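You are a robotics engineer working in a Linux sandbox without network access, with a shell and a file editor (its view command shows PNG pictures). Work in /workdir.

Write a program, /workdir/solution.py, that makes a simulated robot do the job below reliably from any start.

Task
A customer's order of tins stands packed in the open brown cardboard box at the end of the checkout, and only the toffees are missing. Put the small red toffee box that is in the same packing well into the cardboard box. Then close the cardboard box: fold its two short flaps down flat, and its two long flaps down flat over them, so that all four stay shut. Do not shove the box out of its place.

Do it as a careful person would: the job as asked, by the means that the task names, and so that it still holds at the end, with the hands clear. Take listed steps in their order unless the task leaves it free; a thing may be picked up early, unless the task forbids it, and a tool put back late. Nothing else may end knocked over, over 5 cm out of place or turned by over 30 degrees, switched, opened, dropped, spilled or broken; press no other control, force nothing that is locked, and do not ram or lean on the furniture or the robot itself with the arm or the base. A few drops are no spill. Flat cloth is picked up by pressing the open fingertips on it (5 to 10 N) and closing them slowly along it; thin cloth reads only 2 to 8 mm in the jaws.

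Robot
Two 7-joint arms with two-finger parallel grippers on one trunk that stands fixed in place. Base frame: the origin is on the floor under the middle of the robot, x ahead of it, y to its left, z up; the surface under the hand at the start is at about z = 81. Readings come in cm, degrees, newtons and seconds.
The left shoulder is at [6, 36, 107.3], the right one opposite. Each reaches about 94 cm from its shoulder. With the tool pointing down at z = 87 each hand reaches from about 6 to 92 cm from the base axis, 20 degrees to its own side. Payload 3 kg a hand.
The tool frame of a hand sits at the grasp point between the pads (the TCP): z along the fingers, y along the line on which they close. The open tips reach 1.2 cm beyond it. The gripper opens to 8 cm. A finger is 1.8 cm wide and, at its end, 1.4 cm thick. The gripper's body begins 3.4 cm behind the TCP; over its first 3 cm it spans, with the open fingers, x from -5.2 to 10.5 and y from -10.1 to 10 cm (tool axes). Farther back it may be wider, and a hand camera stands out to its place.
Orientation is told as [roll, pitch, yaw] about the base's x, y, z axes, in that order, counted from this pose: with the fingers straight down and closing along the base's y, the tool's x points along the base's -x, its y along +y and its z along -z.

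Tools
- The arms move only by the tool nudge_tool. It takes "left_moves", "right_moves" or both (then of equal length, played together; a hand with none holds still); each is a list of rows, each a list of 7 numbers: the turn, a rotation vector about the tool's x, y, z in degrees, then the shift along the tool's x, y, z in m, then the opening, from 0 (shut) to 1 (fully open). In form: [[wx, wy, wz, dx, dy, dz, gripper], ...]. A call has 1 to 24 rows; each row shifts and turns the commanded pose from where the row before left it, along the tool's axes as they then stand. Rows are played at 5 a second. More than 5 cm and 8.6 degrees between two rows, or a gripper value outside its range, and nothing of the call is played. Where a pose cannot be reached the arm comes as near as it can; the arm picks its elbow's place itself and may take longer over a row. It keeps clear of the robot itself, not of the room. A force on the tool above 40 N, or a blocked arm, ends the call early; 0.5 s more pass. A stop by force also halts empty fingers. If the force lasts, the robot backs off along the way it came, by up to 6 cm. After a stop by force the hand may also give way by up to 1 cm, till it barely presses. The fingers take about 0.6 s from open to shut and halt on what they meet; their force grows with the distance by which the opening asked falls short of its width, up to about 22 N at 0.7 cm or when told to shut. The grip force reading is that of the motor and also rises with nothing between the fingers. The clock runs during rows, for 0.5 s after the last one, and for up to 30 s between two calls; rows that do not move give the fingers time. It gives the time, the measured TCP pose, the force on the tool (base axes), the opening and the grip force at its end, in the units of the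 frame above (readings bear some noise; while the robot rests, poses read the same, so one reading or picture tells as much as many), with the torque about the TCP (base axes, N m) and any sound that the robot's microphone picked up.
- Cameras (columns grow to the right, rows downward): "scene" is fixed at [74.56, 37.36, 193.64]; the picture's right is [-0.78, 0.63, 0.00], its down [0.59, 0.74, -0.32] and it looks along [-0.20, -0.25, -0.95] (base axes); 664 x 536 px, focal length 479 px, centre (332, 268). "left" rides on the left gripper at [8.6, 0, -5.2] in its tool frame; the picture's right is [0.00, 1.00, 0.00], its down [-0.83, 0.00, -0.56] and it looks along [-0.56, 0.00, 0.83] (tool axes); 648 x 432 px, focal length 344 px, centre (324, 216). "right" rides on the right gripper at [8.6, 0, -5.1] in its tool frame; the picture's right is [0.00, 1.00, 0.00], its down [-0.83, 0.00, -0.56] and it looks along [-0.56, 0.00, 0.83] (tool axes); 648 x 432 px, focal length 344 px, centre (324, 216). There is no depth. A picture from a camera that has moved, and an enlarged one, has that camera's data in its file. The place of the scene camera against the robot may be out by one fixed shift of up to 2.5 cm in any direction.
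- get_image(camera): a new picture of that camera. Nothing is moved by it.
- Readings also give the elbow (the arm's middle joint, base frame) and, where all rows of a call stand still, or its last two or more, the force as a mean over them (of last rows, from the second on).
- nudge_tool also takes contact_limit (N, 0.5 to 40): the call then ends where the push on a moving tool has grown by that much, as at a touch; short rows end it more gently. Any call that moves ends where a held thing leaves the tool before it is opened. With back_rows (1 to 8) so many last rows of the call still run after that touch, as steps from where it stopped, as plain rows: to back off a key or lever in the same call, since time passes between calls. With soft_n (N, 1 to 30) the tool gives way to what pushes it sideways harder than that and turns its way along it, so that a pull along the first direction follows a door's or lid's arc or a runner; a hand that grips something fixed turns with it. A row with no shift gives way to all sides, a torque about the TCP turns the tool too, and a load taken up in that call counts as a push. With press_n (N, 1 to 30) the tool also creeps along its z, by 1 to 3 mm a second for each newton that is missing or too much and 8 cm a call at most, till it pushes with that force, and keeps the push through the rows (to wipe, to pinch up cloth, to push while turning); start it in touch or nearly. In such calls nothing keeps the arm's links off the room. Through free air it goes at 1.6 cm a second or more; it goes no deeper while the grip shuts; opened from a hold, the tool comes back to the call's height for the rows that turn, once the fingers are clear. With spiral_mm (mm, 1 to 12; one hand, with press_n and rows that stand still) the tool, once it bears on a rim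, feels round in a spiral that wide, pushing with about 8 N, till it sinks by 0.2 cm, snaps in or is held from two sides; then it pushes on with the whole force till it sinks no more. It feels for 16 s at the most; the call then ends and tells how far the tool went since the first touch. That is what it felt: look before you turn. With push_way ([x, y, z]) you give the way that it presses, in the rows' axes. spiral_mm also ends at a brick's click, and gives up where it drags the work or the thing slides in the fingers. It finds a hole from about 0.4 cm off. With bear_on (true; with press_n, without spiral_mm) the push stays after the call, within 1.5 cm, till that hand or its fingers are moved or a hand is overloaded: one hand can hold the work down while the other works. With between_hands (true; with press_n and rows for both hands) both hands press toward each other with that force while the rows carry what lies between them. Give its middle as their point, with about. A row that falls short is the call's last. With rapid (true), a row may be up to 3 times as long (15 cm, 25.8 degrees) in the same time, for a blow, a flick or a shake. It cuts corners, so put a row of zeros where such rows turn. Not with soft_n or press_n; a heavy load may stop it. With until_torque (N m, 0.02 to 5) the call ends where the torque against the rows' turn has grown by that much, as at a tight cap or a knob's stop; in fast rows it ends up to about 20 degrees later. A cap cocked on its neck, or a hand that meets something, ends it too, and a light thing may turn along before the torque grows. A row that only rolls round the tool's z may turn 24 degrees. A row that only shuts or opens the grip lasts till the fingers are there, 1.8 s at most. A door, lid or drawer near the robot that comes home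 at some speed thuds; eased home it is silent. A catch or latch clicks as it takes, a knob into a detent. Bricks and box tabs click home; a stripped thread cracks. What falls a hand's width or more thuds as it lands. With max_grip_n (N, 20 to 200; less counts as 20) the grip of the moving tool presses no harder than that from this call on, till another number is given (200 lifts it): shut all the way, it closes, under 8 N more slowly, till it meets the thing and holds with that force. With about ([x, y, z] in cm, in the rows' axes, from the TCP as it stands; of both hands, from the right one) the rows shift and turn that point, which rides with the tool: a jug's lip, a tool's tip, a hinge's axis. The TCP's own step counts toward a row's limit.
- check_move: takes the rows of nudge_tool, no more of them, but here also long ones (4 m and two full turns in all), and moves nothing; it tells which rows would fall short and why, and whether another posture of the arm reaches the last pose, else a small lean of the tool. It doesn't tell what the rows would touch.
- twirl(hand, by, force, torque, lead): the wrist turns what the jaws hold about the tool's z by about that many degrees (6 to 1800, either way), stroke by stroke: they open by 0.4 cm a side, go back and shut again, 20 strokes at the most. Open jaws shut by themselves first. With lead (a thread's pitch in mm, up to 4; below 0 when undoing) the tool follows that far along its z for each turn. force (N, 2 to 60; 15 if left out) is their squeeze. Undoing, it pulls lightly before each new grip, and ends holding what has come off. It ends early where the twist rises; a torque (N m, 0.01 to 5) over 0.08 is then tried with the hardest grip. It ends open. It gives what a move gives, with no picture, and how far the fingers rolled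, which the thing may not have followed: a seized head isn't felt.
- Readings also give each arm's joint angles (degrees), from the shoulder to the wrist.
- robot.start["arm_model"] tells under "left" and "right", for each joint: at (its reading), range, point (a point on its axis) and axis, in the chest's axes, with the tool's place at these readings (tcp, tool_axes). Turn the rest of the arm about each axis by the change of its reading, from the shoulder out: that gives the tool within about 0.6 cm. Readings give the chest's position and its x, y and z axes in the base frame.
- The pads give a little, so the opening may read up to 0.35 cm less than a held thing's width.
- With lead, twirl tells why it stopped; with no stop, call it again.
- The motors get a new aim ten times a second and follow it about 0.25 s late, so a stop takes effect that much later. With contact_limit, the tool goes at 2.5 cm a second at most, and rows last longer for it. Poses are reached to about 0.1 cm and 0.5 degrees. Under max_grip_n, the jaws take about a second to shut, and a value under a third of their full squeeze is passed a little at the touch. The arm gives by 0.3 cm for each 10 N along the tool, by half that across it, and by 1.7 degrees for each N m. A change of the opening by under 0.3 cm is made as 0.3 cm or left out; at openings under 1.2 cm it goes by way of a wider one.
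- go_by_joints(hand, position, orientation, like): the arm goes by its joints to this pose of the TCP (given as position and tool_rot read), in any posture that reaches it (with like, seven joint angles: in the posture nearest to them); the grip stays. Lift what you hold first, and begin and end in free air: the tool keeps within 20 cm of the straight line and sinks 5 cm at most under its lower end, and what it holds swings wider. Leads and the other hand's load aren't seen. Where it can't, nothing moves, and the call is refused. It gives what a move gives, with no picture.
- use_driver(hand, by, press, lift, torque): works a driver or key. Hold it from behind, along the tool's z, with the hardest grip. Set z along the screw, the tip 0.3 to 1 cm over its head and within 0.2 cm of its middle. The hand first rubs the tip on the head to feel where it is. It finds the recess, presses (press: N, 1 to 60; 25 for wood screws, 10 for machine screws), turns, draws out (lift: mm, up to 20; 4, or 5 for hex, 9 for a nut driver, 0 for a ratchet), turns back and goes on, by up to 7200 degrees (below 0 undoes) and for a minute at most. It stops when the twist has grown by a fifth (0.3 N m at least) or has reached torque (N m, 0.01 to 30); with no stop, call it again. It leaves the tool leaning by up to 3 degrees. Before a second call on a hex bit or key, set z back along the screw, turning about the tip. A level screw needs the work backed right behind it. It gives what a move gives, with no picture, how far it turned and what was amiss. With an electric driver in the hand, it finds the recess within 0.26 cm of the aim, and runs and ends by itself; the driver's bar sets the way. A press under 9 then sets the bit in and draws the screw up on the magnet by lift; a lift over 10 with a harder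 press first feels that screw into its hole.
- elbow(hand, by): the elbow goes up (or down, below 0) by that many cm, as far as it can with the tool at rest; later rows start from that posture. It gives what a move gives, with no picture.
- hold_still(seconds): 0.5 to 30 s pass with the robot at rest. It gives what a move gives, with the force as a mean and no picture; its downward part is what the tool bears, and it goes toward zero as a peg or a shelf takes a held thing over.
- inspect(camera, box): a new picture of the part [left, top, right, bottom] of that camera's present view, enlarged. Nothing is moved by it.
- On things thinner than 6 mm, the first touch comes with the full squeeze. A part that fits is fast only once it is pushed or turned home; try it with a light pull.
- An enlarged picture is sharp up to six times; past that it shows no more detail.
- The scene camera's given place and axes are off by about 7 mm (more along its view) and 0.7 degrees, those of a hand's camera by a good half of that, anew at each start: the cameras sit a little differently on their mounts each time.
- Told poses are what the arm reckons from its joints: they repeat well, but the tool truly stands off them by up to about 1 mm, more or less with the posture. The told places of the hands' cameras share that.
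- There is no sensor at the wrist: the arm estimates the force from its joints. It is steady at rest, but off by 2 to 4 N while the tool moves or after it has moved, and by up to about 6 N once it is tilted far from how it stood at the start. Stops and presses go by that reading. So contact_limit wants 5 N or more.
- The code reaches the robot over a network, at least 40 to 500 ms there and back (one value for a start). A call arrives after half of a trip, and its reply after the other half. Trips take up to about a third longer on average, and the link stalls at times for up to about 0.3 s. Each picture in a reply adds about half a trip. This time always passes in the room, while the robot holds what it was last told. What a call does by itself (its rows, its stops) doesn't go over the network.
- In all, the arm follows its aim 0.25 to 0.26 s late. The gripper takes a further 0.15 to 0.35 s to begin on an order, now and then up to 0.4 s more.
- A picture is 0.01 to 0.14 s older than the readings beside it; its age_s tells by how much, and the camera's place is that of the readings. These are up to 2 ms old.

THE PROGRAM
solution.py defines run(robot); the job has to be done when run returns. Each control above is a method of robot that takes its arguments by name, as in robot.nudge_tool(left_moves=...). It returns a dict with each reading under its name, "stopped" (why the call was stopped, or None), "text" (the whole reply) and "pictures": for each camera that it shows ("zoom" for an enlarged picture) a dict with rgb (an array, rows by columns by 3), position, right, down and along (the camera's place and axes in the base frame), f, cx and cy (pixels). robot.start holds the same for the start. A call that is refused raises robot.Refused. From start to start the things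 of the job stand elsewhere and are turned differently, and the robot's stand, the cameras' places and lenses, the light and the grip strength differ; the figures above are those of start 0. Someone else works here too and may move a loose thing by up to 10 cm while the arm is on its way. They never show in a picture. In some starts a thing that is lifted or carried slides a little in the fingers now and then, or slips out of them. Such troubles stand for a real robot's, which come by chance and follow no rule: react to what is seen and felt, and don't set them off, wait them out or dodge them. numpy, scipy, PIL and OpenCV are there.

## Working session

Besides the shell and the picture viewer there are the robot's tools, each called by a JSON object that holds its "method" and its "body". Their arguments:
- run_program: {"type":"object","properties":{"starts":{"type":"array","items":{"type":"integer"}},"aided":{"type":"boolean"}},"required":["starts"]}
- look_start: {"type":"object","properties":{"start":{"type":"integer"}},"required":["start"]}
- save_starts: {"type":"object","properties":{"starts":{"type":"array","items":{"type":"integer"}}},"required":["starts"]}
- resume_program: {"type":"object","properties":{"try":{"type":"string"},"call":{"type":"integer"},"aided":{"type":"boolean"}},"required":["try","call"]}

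Start 0 reads:
t: 0.0
left_position: [42.83, 48.56, 134.77]
left_tool_rot: [0.0, 0.0, 0.0]
left_wrist_force: [0.0, 0.0, 0.0]
left_moment: [0.0, 0.0, 0.0]
left_width: 7.99
left_grip_force: 0.0
left_joint angles: [-10.8, -24.9, -5.6, 102.8, -2.4, 102.0, -16.4]
left_elbow: [0.1, 35.68, 139.38]
right_position: [40.85, -4.23, 137.72]
right_tool_rot: [0.0, 0.0, 0.1]
right_wrist_force: [0.0, 0.0, 0.0]
right_moment: [0.0, 0.0, 0.0]
right_width: 7.99
right_grip_force: 0.1
right_joint angles: [35.8, -7.9, 5.7, 81.6, 0.8, 106.3, 41.7]
right_elbow: [8.6, -33.1, 139.68]
chest position: [0.0, 0.0, 107.31]
chest axes: [[1.0, 0.0, 0.0], [0.0, 1.0, 0.0], [0.0, 0.0, 1.0]]
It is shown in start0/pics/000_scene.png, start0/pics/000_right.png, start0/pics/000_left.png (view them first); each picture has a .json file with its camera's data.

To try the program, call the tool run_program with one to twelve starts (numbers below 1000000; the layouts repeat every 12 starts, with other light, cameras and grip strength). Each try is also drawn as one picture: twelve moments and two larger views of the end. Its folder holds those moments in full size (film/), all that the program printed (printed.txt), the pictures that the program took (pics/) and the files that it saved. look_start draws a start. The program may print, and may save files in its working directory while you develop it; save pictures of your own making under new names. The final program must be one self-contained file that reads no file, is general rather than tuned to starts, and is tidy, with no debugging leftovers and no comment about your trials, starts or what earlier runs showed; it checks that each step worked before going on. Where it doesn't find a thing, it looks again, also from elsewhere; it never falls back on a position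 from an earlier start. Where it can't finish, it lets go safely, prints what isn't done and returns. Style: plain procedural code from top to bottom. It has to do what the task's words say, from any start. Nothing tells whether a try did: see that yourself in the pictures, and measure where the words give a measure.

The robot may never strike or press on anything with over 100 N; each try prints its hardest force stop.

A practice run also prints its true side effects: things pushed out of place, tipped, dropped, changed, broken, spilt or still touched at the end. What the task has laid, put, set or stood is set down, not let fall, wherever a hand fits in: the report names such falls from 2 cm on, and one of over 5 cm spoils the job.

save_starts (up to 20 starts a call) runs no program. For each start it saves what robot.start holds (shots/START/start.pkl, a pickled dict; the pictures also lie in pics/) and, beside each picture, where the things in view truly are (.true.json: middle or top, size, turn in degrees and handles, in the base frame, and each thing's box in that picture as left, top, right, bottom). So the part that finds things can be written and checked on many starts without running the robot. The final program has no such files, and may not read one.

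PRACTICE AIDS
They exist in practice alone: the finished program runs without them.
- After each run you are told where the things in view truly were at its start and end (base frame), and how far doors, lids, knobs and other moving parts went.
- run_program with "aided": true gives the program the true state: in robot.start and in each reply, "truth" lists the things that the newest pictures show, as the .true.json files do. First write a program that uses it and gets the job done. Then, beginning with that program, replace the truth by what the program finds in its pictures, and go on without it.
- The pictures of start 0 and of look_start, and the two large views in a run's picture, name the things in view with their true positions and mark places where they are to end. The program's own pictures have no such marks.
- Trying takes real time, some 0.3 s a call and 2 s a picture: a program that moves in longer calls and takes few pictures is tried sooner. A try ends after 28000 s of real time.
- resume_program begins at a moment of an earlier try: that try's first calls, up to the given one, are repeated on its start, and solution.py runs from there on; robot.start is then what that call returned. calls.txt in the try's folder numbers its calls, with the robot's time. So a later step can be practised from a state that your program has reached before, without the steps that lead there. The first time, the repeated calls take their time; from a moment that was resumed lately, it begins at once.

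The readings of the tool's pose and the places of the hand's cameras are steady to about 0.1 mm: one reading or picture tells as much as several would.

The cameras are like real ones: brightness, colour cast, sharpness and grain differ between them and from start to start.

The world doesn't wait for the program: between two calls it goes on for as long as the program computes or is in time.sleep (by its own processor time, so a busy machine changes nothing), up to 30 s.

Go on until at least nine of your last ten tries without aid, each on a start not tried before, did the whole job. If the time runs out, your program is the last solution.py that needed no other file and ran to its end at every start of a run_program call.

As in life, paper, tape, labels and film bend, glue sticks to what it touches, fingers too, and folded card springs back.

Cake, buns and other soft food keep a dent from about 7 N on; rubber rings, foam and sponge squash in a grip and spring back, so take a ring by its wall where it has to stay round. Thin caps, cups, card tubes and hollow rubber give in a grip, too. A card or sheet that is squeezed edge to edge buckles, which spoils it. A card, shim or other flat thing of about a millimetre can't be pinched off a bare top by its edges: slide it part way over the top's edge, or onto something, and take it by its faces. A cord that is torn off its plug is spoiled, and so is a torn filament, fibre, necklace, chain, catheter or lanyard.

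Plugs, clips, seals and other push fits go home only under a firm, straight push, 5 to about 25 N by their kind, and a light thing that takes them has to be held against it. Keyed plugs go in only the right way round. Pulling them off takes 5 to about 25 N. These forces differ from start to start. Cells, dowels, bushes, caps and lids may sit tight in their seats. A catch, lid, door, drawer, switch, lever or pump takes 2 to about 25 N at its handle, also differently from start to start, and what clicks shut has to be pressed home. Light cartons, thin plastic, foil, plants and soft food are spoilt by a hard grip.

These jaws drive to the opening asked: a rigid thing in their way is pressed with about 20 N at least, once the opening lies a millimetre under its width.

```bash
cd /workdir; ls -laR . | head -50; cat start0/pics/*.json; nproc; free -g; python3 -c "import cv2, scipy, numpy; print(cv2.__version__, scipy.__version__, numpy.__version__)"
```

```text
.:
total 16
drwxr-xr-x  4 agent agent 4096 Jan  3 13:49 .
drwxr-xr-x 22 root  root  4096 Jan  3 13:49 ..
drwxr-xr-x  2 agent agent 4096 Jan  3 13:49 pics
drwxr-xr-x  3 agent agent 4096 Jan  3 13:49 start0

./pics:
total 8
drwxr-xr-x 2 agent agent 4096 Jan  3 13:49 .
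drwxr-xr-x 4 agent agent 4096 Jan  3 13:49 ..

./start0:
total 12
drwxr-xr-x 3 agent agent 4096 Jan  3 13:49 .
drwxr-xr-x 4 agent agent 4096 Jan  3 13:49 ..
drwxr-xr-x 2 agent agent 4096 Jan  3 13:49 pics

./start0/pics:
total 1364
drwxr-xr-x 2 agent agent   4096 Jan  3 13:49 .
drwxr-xr-x 3 agent agent   4096 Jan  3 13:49 ..
-rw-r--r-- 1 agent agent    192 Jan  1  1970 000_left.json
-rw-r--r-- 1 agent agent 443183 Jan  1  1970 000_left.png
-rw-r--r-- 1 agent agent    193 Jan  1  1970 000_right.json
-rw-r--r-- 1 agent agent 368274 Jan  1  1970 000_right.png
-rw-r--r-- 1 agent agent    195 Jan  1  1970 000_scene.json
-rw-r--r-- 1 agent agent 558425 Jan  1  1970 000_scene.png
{"position": [34.19, 48.62, 139.92], "right": [0.0006, 1.0, -0.0007], "down": [0.8263, -0.0, 0.5633], "along": [0.5633, -0.0008, -0.8263], "f": 344.3, "cx": 324.0, "cy": 216.0, "age_s": 0.044}{"position": [32.38, -4.24, 142.74], "right": [-0.0013, 1.0, -0.0012], "down": [0.827, 0.0017, 0.5623], "along": [0.5623, -0.0003, -0.827], "f": 344.3, "cx": 324.0, "cy": 216.0, "age_s": 0.029}{"position": [74.56, 37.36, 193.64], "right": [-0.7802, 0.6255, 0.0], "down": [0.5923, 0.7387, -0.3218], "along": [-0.2013, -0.251, -0.9468], "f": 479.2, "cx": 332.0, "cy": 268.0, "age_s": 0.094}2
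               total        used        free      shared  buff/cache   available
Mem:               3           0           3           0           0           3
Swap:              0           0           0
4.12.0 1.16.1 2.3.5
```

View /workdir/start0/pics/000_scene.png

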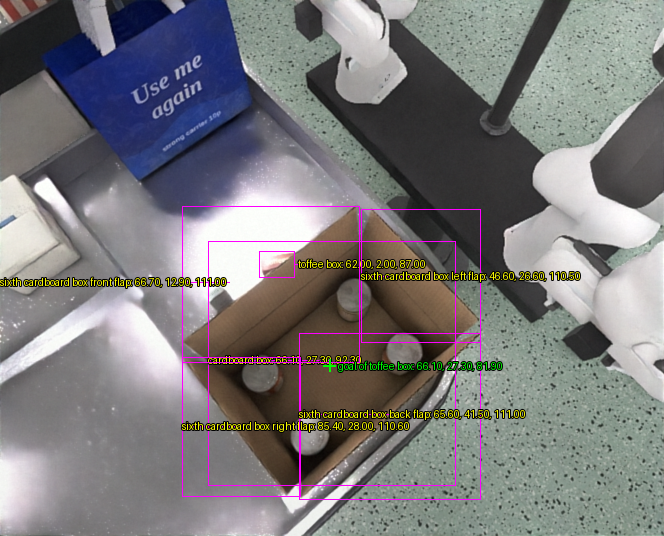

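View /workdir/start0/pics/000_right.png

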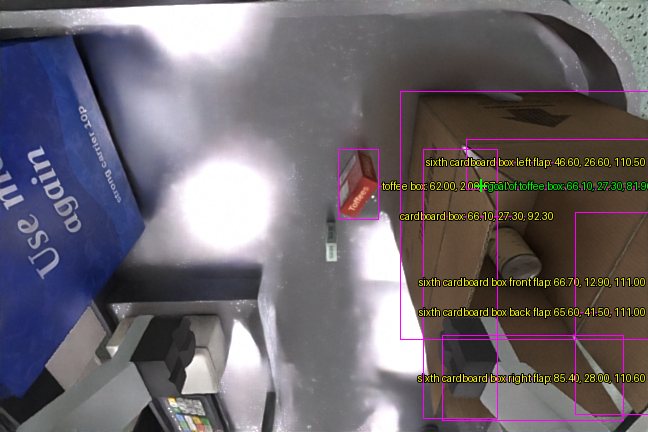

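View /workdir/start0/pics/000_left.png

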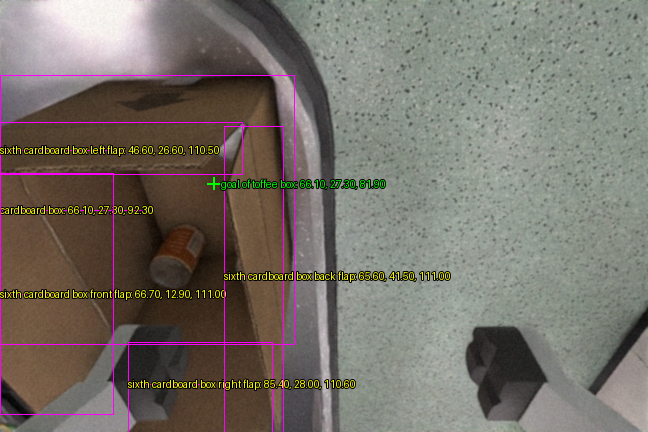

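{"method": "save_starts", "body": {"starts": [0,1,2,3,4,5,6,7,8,9,10,11]}}

```text
shots/0: start.pkl, pics/000_scene.true.json, pics/000_right.true.json, pics/000_left.true.json
shots/1: start.pkl, pics/000_scene.true.json, pics/000_right.true.json, pics/000_left.true.json
shots/2: start.pkl, pics/000_scene.true.json, pics/000_right.true.json, pics/000_left.true.json
shots/3: start.pkl, pics/000_scene.true.json, pics/000_right.true.json, pics/000_left.true.json
shots/4: start.pkl, pics/000_scene.true.json, pics/000_right.true.json, pics/000_left.true.json
shots/5: start.pkl, pics/000_scene.true.json, pics/000_right.true.json, pics/000_left.true.json
shots/6: start.pkl, pics/000_scene.true.json, pics/000_right.true.json, pics/000_left.true.json
shots/7: start.pkl, pics/000_scene.true.json, pics/000_right.true.json, pics/000_left.true.json
shots/8: start.pkl, pics/000_scene.true.json, pics/000_right.true.json, pics/000_left.true.json
shots/9: start.pkl, pics/000_scene.true.json, pics/000_right.true.json, pics/000_left.true.json
shots/10: start.pkl, pics/000_scene.true.json, pics/000_right.true.json, pics/000_left.true.json
shots/11: start.pkl, pics/000_scene.true.json, pics/000_right.true.json, pics/000_left.true.json
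```

```bash
cd /workdir; ls -R shots/0; cat shots/0/pics/000_scene.true.json; echo; python3 -c "
import pickle
s=pickle.load(open('shots/0/start.pkl','rb'))
for k,v in s.items():
    if k=='pictures':
        for c,p in v.items(): print(c,{a:(b if a!='rgb' else b.shape) for a,b in p.items()})
    else: print(k,':',v)
"
```

```text
shots/0:
pics
start.pkl

shots/0/pics:
000_left.json
000_left.png
000_left.true.json
000_right.json
000_right.png
000_right.true.json
000_scene.json
000_scene.png
000_scene.true.json
{"time_s": 0.0, "things": [{"name": "toffee box", "centre": [62.0, 2.0, 87.0], "size": [8.0, 3.2, 12.0], "yaw": 153.0, "tilt": 0, "foot_top_z": [81.0, 93.0], "box": [259, 251, 294, 277]}, {"name": "cardboard box", "centre": [66.1, 27.3, 92.3], "size": [37.8, 27.8, 22.7], "yaw": 2.0, "tilt": 0, "foot_top_z": [81.0, 103.7], "box": [208, 241, 455, 485]}, {"name": "sixth cardboard box right flap", "centre": [85.4, 28.0, 110.6], "handles": [[86.0, 28.1, 116.8]], "moves": "turns", "axis": [-0.04, 1.0, 0.0], "pivot": [84.8, 28.0, 103.7], "now": 5.0, "shut_open": [-90.0, 60.0], "box": [182, 357, 300, 496]}, {"name": "sixth cardboard box left flap", "centre": [46.6, 26.6, 110.5], "handles": [[45.8, 26.6, 116.8]], "moves": "turns", "axis": [0.04, -1.0, 0.0], "pivot": [47.4, 26.6, 103.7], "now": 7.0, "shut_open": [-90.0, 60.0], "box": [361, 209, 480, 342]}, {"name": "sixth cardboard box front flap", "centre": [66.7, 12.9, 111.0], "handles": [[66.7, 12.3, 117.1]], "moves": "turns", "axis": [1.0, 0.04, 0.0], "pivot": [66.6, 13.6, 104.2], "now": 6.0, "shut_open": [-90.0, 60.0], "box": [182, 206, 359, 362]}, {"name": "sixth cardboard box back flap", "centre": [65.6, 41.5, 111.0], "handles": [[65.6, 41.9, 117.2]], "moves": "turns", "axis": [-1.0, -0.04, 0.0], "pivot": [65.6, 41.0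, 104.2], "now": 4.0, "shut_open": [-90.0, 60.0], "box": [299, 333, 480, 499]}]}
stopped : None
text : t: 0.0
left_position: [42.83, 48.56, 134.77]
left_tool_rot: [0.0, 0.0, 0.0]
left_wrist_force: [0.0, 0.0, 0.0]
left_moment: [0.0, 0.0, 0.0]
left_width: 7.99
left_grip_force: 0.0
left_joint angles: [-10.8, -24.9, -5.6, 102.8, -2.4, 102.0, -16.4]
left_elbow: [0.1, 35.68, 139.38]
right_position: [40.85, -4.23, 137.72]
right_tool_rot: [0.0, 0.0, 0.1]
right_wrist_force: [0.0, 0.0, 0.0]
right_moment: [0.0, 0.0, 0.0]
right_width: 7.99
right_grip_force: 0.1
right_joint angles: [35.8, -7.9, 5.7, 81.6, 0.8, 106.3, 41.7]
right_elbow: [8.6, -33.1, 139.68]
chest position: [0.0, 0.0, 107.31]
chest axes: [[1.0, 0.0, 0.0], [0.0, 1.0, 0.0], [0.0, 0.0, 1.0]]
t : 0.0
left_position : [42.83, 48.56, 134.77]
left_tool_rot : [0.0, 0.0, 0.0]
left_wrist_force : [0.0, 0.0, 0.0]
left_moment : [0.0, 0.0, 0.0]
left_width : 7.99
left_grip_force : 0.0
left_joint angles : [-10.8, -24.9, -5.6, 102.8, -2.4, 102.0, -16.4]
left_elbow : [0.1, 35.68, 139.38]
right_position : [40.85, -4.23, 137.72]
right_tool_rot : [0.0, 0.0, 0.1]
right_wrist_force : [0.0, 0.0, 0.0]
right_moment : [0.0, 0.0, 0.0]
right_width : 7.99
right_grip_force : 0.1
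right_joint angles : [35.8, -7.9, 5.7, 81.6, 0.8, 106.3, 41.7]
right_elbow : [8.6, -33.1, 139.68]
chest position : [0.0, 0.0, 107.31]
chest axes : [[1.0, 0.0, 0.0], [0.0, 1.0, 0.0], [0.0, 0.0, 1.0]]
scene {'position': array([ 74.56,  37.36, 193.64]), 'right': array([-0.7802,  0.6255,  0.    ]), 'down': array([ 0.5923,  0.7387, -0.3218]), 'along': array([-0.2013, -0.251 , -0.9468]), 'f': 479.2, 'cx': 332.0, 'cy': 268.0, 'age_s': 0.094, 'rgb': (536, 664, 3)}
right {'position': array([ 32.38,  -4.24, 142.74]), 'right': array([-0.0013,  1.    , -0.0012]), 'down': array([0.827 , 0.0017, 0.5623]), 'along': array([ 5.623e-01, -3.000e-04, -8.270e-01]), 'f': 344.3, 'cx': 324.0, 'cy': 216.0, 'age_s': 0.029, 'rgb': (432, 648, 3)}
left {'position': array([ 34.19,  48.62, 139.92]), 'right': array([ 6.e-04,  1.e+00, -7.e-04]), 'down': array([ 0.8263, -0.    ,  0.5633]), 'along': array([ 5.633e-01, -8.000e-04, -8.263e-01]), 'f': 344.3, 'cx': 324.0, 'cy': 216.0, 'age_s': 0.044, 'rgb': (432, 648, 3)}
arm_model : {'left': {'at': [-10.76, -24.92, -5.59, 102.79, -2.38, 101.99, -16.36], 'range': [[-164.0, 164.0], [-99.0, 99.0], [-164.0, 164.0], [6.0, 174.0], [-164.0, 164.0], [-33.0, 179.0], [-209.0, 119.0]], 'point': [[6.0, 36.0, 0.0], [6.0, 36.0, 0.0], [-7.08, 33.52, 28.66], [0.09, 35.69, 32.12], [34.39, 46.11, 48.17], [34.39, 46.11, 48.17], [42.84, 48.58, 37.48]], 'axis': [[0.0, 0.0, -1.0], [-0.1866, 0.9824, 0.0], [0.4139, 0.0786, -0.9069], [-0.2726, 0.9613, -0.0411], [-0.9386, -0.2751, -0.2081], [-0.2811, 0.9597, -0.0005], [-0.0006, 0.0003, 1.0]], 'slides': [False, False, False, False, False, False, False], 'tcp': [42.84, 48.58, 27.48], 'tool_axes': [[-1.0, 0.0005, -0.0006], [0.0005, 1.0, -0.0003], [0.0006, -0.0003, -1.0]]}, 'right': {'at': [35.84, -7.94, 5.7, 81.59, 0.79, 106.34, 41.65],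 'range': [[-164.0, 164.0], [-99.0, 99.0], [-164.0, 164.0], [6.0, 174.0], [-164.0, 164.0], [-33.0, 179.0], [-209.0, 119.0]], 'point': [[6.0, -36.0, 0.0], [6.0, -36.0, 0.0], [2.46, -38.56, 31.3], [8.57, -33.13, 32.43], [34.27, -10.06, 51.13], [34.27, -10.06, 51.13], [40.84, -4.21, 40.43]], 'axis': [[0.0, 0.0, 1.0], [-0.5856, 0.8106, 0.0], [-0.112, -0.0809, 0.9904], [-0.6624, 0.749, -0.0137], [0.7164, 0.6387, 0.2808], [-0.6654, 0.7465, -0.0005], [-0.0001, -0.0007, -1.0]], 'slides': [False, False, False, False, False, False, False], 'tcp': [40.84, -4.22, 30.43], 'tool_axes': [[-1.0, -0.001, 0.0001], [-0.001, 1.0, -0.0007], [-0.0001, -0.0007, -1.0]]}}
```

```bash
cd /workdir; mkdir -p dev; cat > dev/mont.py <<'E'
import pickle, numpy as np, cv2
for cam in ['scene','left','right']:
    ims=[]
    for i in range(12):
        s=pickle.load(open(f'shots/{i}/start.pkl','rb'))
        im=s['pictures'][cam]['rgb'][:,:,::-1].copy()
        im=cv2.resize(im,(664,536) if cam=='scene' else (648,432))
        cv2.putText(im,str(i),(10,30),0,1,(0,255,255),2)
        ims.append(im)
    for j in range(2):
        cv2.imwrite(f'dev/m_{cam}{j}.png',np.vstack([np.hstack(ims[6*j+3*r:6*j+3*r+3]) for r in range(2)]))
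E
python3 dev/mont.py
```

```text
(no output)
```

View /workdir/dev/m_scene0.png

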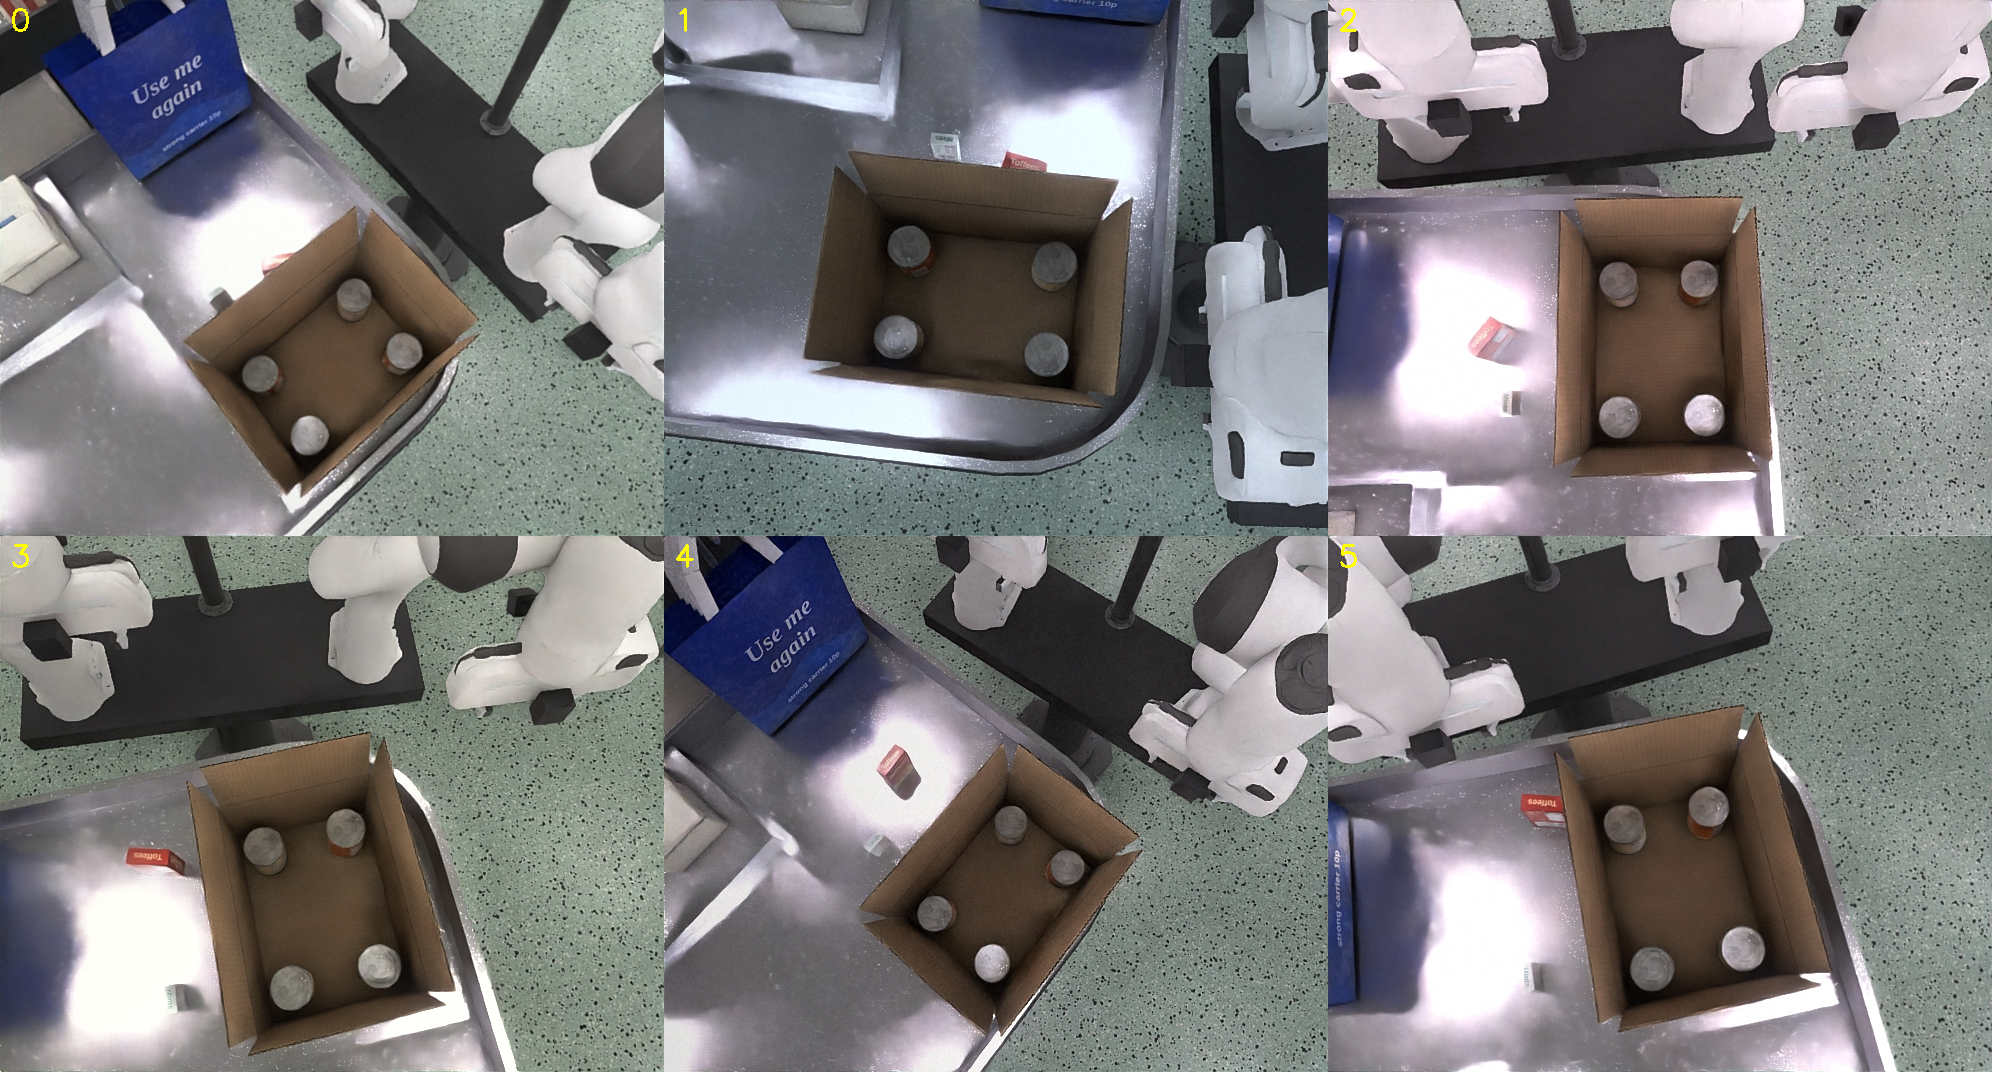

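View /workdir/dev/m_scene1.png

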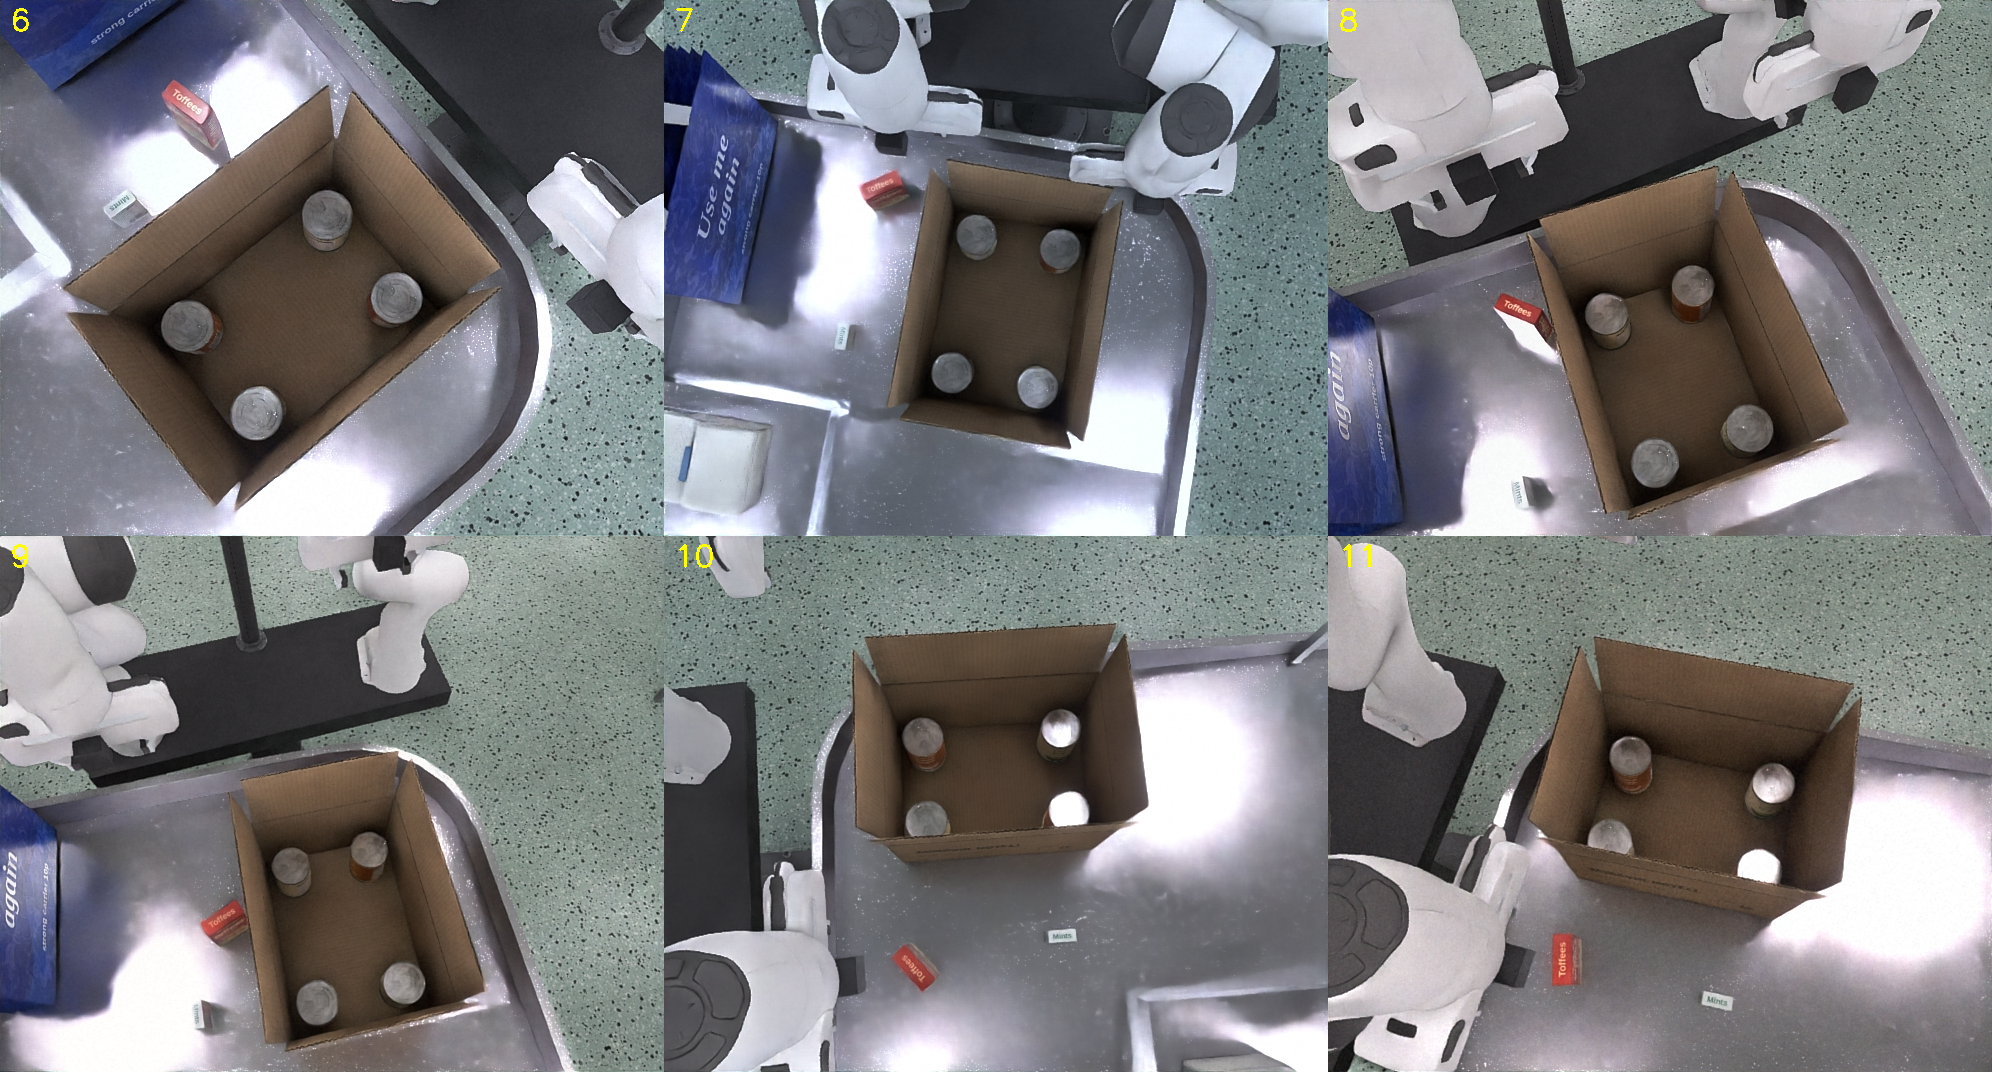

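```bash
cd /workdir; cat > dev/tr.py <<'E'
import pickle, json, sys, numpy as np
for i in map(int,sys.argv[1:]):
    s=pickle.load(open(f'shots/{i}/start.pkl','rb'))
    th={}
    for c in ['scene','left','right']:
        for t in json.load(open(f'shots/{i}/pics/000_{c}.true.json'))['things']: th[t['name']]=t
    print('==',i,'L',s['left_position'],'R',s['right_position'],'chest',s['chest position'],'cam',s['pictures']['scene']['position'], s['pictures']['scene']['f'])
    for n,t in th.items():
        if 'pivot' in t: print('   ',n[-10:],'piv',t['pivot'],'h',t['handles'][0],t['now'],t['shut_open'])
        else: print('   ',n,t['centre'],t['size'],t['yaw'],t['tilt'])
E
python3 dev/tr.py 0 1 2 3 4 5 6 7 8 9 10 11
```

```text
== 0 L [42.83, 48.56, 134.77] R [40.85, -4.23, 137.72] chest [0.0, 0.0, 107.31] cam [ 74.56  37.36 193.64] 479.2
    toffee box [62.0, 2.0, 87.0] [8.0, 3.2, 12.0] 153.0 0
    cardboard box [66.1, 27.3, 92.3] [37.8, 27.8, 22.7] 2.0 0
    right flap piv [84.8, 28.0, 103.7] h [86.0, 28.1, 116.8] 5.0 [-90.0, 60.0]
     left flap piv [47.4, 26.6, 103.7] h [45.8, 26.6, 116.8] 7.0 [-90.0, 60.0]
    front flap piv [66.6, 13.6, 104.2] h [66.7, 12.3, 117.1] 6.0 [-90.0, 60.0]
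     back flap piv [65.6, 41.0, 104.2] h [65.6, 41.9, 117.2] 4.0 [-90.0, 60.0]
== 1 L [44.0, 20.41, 139.42] R [39.75, -10.12, 140.34] chest [-0.02, 0.01, 107.3] cam [ 61.81  21.21 193.29] 576.8
    toffee box [59.4, -15.5, 87.0] [8.0, 3.2, 12.0] 165.0 0
    cardboard box [67.4, 9.1, 92.3] [37.8, 27.8, 22.7] -5.0 0
    right flap piv [86.0, 7.5, 103.7] h [87.2, 7.4, 116.8] 5.0 [-90.0, 60.0]
     left flap piv [48.8, 10.8, 103.7] h [47.2, 10.9, 116.8] 7.0 [-90.0, 60.0]
    front flap piv [66.2, -4.5, 104.2] h [66.1, -5.9, 117.1] 6.0 [-90.0, 60.0]
     back flap piv [68.6, 22.8, 104.2] h [68.7, 23.7, 117.2] 4.0 [-90.0, 60.0]
== 2 L [47.31, 37.88, 138.26] R [40.66, -5.86, 137.8] chest [-0.0, -0.01, 107.32] cam [ 77.04  12.87 194.  ] 524.5
    toffee box [60.1, -19.3, 87.0] [8.0, 3.2, 12.0] -44.0 0
    cardboard box [65.7, 14.3, 92.3] [37.8, 27.8, 22.7] -5.0 0
    right flap piv [84.3, 12.6, 103.7] h [85.4, 12.5, 116.8] 5.0 [-90.0, 60.0]
     left flap piv [47.0, 16.0, 103.7] h [45.5, 16.2, 116.8] 7.0 [-90.0, 60.0]
    front flap piv [64.4, 0.7, 104.2] h [64.3, -0.7, 117.1] 6.0 [-90.0, 60.0]
     back flap piv [66.9, 28.0, 104.2] h [67.0, 28.9, 117.2] 4.0 [-90.0, 60.0]
== 3 L [52.86, 44.39, 134.27] R [40.53, -6.65, 139.13] chest [0.01, 0.0, 107.31] cam [ 82.29  17.25 193.72] 543.0
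    toffee box [54.3, -14.0, 87.0] [8.0, 3.2, 12.0] -101.0 0
    cardboard box [67.6, 16.7, 92.3] [37.8, 27.8, 22.7] 5.0 0
    right flap piv [86.2, 18.3, 103.7] h [87.4, 18.4, 116.8] 5.0 [-90.0, 60.0]
     left flap piv [49.0, 15.1, 103.7] h [47.4, 15.0, 116.8] 7.0 [-90.0, 60.0]
    front flap piv [68.8, 3.1, 104.2] h [68.9, 1.7, 117.1] 6.0 [-90.0, 60.0]
     back flap piv [66.4, 30.4, 104.2] h [66.3, 31.3, 117.2] 4.0 [-90.0, 60.0]
== 4 L [44.8, 31.38, 131.29] R [40.21, -8.43, 141.23] chest [0.0, -0.02, 107.32] cam [ 75.46  20.   194.52] 460.9
    toffee box [61.4, -20.3, 87.0] [8.0, 3.2, 12.0] -179.0 0
    cardboard box [70.9, 18.1, 92.3] [37.8, 27.8, 22.7] -4.0 0
    right flap piv [89.5, 16.7, 103.7] h [90.7, 16.6, 116.8] 5.0 [-90.0, 60.0]
     left flap piv [52.2, 19.4, 103.7] h [50.6, 19.6, 116.8] 7.0 [-90.0, 60.0]
    front flap piv [69.9, 4.4, 104.2] h [69.8, 3.0, 117.1] 6.0 [-90.0, 60.0]
     back flap piv [71.9, 31.7, 104.2] h [72.0, 32.6, 117.2] 4.0 [-90.0, 60.0]
== 5 L [44.94, 18.29, 139.5] R [51.15, -16.76, 131.78] chest [0.01, 0.01, 107.28] cam [ 83.17  -2.08 192.42] 558.1
    toffee box [48.0, -13.0, 87.0] [8.0, 3.2, 12.0] -112.0 0
    cardboard box [70.4, 6.6, 92.3] [37.8, 27.8, 22.7] -7.0 0
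    right flap piv [89.0, 4.4, 103.7] h [90.1, 4.3, 116.8] 5.0 [-90.0, 60.0]
     left flap piv [51.8, 8.8, 103.7] h [50.2, 9.0, 116.8] 7.0 [-90.0, 60.0]
    front flap piv [68.8, -7.0, 104.2] h [68.6, -8.4, 117.1] 6.0 [-90.0, 60.0]
     back flap piv [72.0, 20.2, 104.2] h [72.1, 21.1, 117.2] 4.0 [-90.0, 60.0]
== 6 L [43.75, 20.93, 134.11] R [43.91, -20.76, 140.64] chest [0.0, 0.01, 107.29] cam [ 66.74  10.44 193.37] 687.6
    toffee box [55.5, -32.9, 87.0] [8.0, 3.2, 12.0] 102.0 0
    cardboard box [64.0, 1.6, 92.3] [37.8, 27.8, 22.7] -1.0 0
    right flap piv [82.7, 1.2, 103.7] h [83.8, 1.1, 116.8] 5.0 [-90.0, 60.0]
     left flap piv [45.3, 2.1, 103.7] h [43.7, 2.1, 116.8] 7.0 [-90.0, 60.0]
    front flap piv [63.7, -12.1, 104.2] h [63.6, -13.4, 117.1] 6.0 [-90.0, 60.0]
     back flap piv [64.3, 15.3, 104.2] h [64.3, 16.2, 117.2] 4.0 [-90.0, 60.0]
== 7 L [47.05, 11.85, 131.64] R [44.29, -19.82, 138.81] chest [-0.02, -0.01, 107.29] cam [ 68.15  -4.33 229.94] 736.3
    toffee box [43.3, -30.5, 87.0] [8.0, 3.2, 12.0] 120.0 0
    cardboard box [64.3, -4.4, 92.3] [37.8, 27.8, 22.7] -4.0 0
    right flap piv [83.0, -5.7, 103.7] h [84.1, -5.8, 116.8] 5.0 [-90.0, 60.0]
     left flap piv [45.7, -3.1, 103.7] h [44.1, -3.0, 116.8] 7.0 [-90.0, 60.0]
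    front flap piv [63.3, -18.1, 104.2] h [63.2, -19.4, 117.1] 6.0 [-90.0, 60.0]
     back flap piv [65.3, 9.3, 104.2] h [65.3, 10.2, 117.2] 4.0 [-90.0, 60.0]
== 8 L [51.08, 14.22, 132.97] R [46.92, -25.02, 137.2] chest [-0.0, 0.02, 107.31] cam [ 82.16 -22.66 189.7 ] 580.8
    toffee box [42.5, -30.1, 87.0] [8.0, 3.2, 12.0] 41.0 0
    cardboard box [63.7, -10.2, 92.3] [37.8, 27.8, 22.7] -7.0 0
    right flap piv [82.3, -12.4, 103.7] h [83.4, -12.5, 116.8] 5.0 [-90.0, 60.0]
     left flap piv [45.1, -8.0, 103.7] h [43.5, -7.8, 116.8] 7.0 [-90.0, 60.0]
    front flap piv [62.1, -23.8, 104.2] h [61.9, -25.1, 117.1] 6.0 [-90.0, 60.0]
     back flap piv [65.3, 3.4, 104.2] h [65.4, 4.3, 117.2] 4.0 [-90.0, 60.0]
== 9 L [38.51, 14.39, 141.02] R [51.21, -25.63, 132.56] chest [0.01, -0.0, 107.28] cam [ 91.55  -9.18 193.71] 524.2
    toffee box [65.7, -21.2, 87.0] [8.0, 3.2, 12.0] 109.0 0
    cardboard box [72.7, 1.0, 92.3] [37.8, 27.8, 22.7] -4.0 0
    right flap piv [91.4, -0.3, 103.7] h [92.5, -0.4, 116.8] 5.0 [-90.0, 60.0]
     left flap piv [54.1, 2.3, 103.7] h [52.5, 2.4, 116.8] 7.0 [-90.0, 60.0]
    front flap piv [71.8, -12.7, 104.2] h [71.7, -14.0, 117.1] 6.0 [-90.0, 60.0]
     back flap piv [73.7, 14.7, 104.2] h [73.7, 15.6, 117.2] 4.0 [-90.0, 60.0]
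    folded carrier [51.5, -58.0, 108.9] [38.0, 0.6, 53.9] -4.0 0
== 10 L [43.08, 34.51, 137.14] R [46.52, -13.71, 133.76] chest [0.01, 0.0, 107.29] cam [ 62.33 -12.3  194.09] 570.8
    toffee box [50.6, -16.0, 87.0] [8.0, 3.2, 12.0] 128.0 0
    cardboard box [68.6, 16.6, 92.3] [37.8, 27.8, 22.7] -3.0 0
    right flap piv [87.3, 15.7, 103.7] h [88.4, 15.6, 116.8] 5.0 [-90.0, 60.0]
     left flap piv [49.9, 17.5, 103.7] h [48.3, 17.6, 116.8] 7.0 [-90.0, 60.0]
    front flap piv [67.9, 2.9, 104.2] h [67.9, 1.6, 117.1] 6.0 [-90.0, 60.0]
     back flap piv [69.3, 30.3, 104.2] h [69.3, 31.2, 117.2] 4.0 [-90.0, 60.0]
== 11 L [53.74, 42.93, 137.34] R [53.33, -8.34, 131.51] chest [0.02, -0.0, 107.28] cam [ 71.82  -7.58 190.73] 573.3
    toffee box [53.6, -6.8, 87.0] [8.0, 3.2, 12.0] 109.0 0
    cardboard box [67.5, 23.0, 92.3] [37.8, 27.8, 22.7] 4.0 0
    right flap piv [86.1, 24.2, 103.7] h [87.3, 24.3, 116.8] 5.0 [-90.0, 60.0]
     left flap piv [48.8, 21.7, 103.7] h [47.2, 21.6, 116.8] 7.0 [-90.0, 60.0]
    front flap piv [68.4, 9.3, 104.2] h [68.5, 7.9, 117.1] 6.0 [-90.0, 60.0]
     back flap piv [66.5, 36.6, 104.2] h [66.5, 37.5, 117.2] 4.0 [-90.0, 60.0]
```

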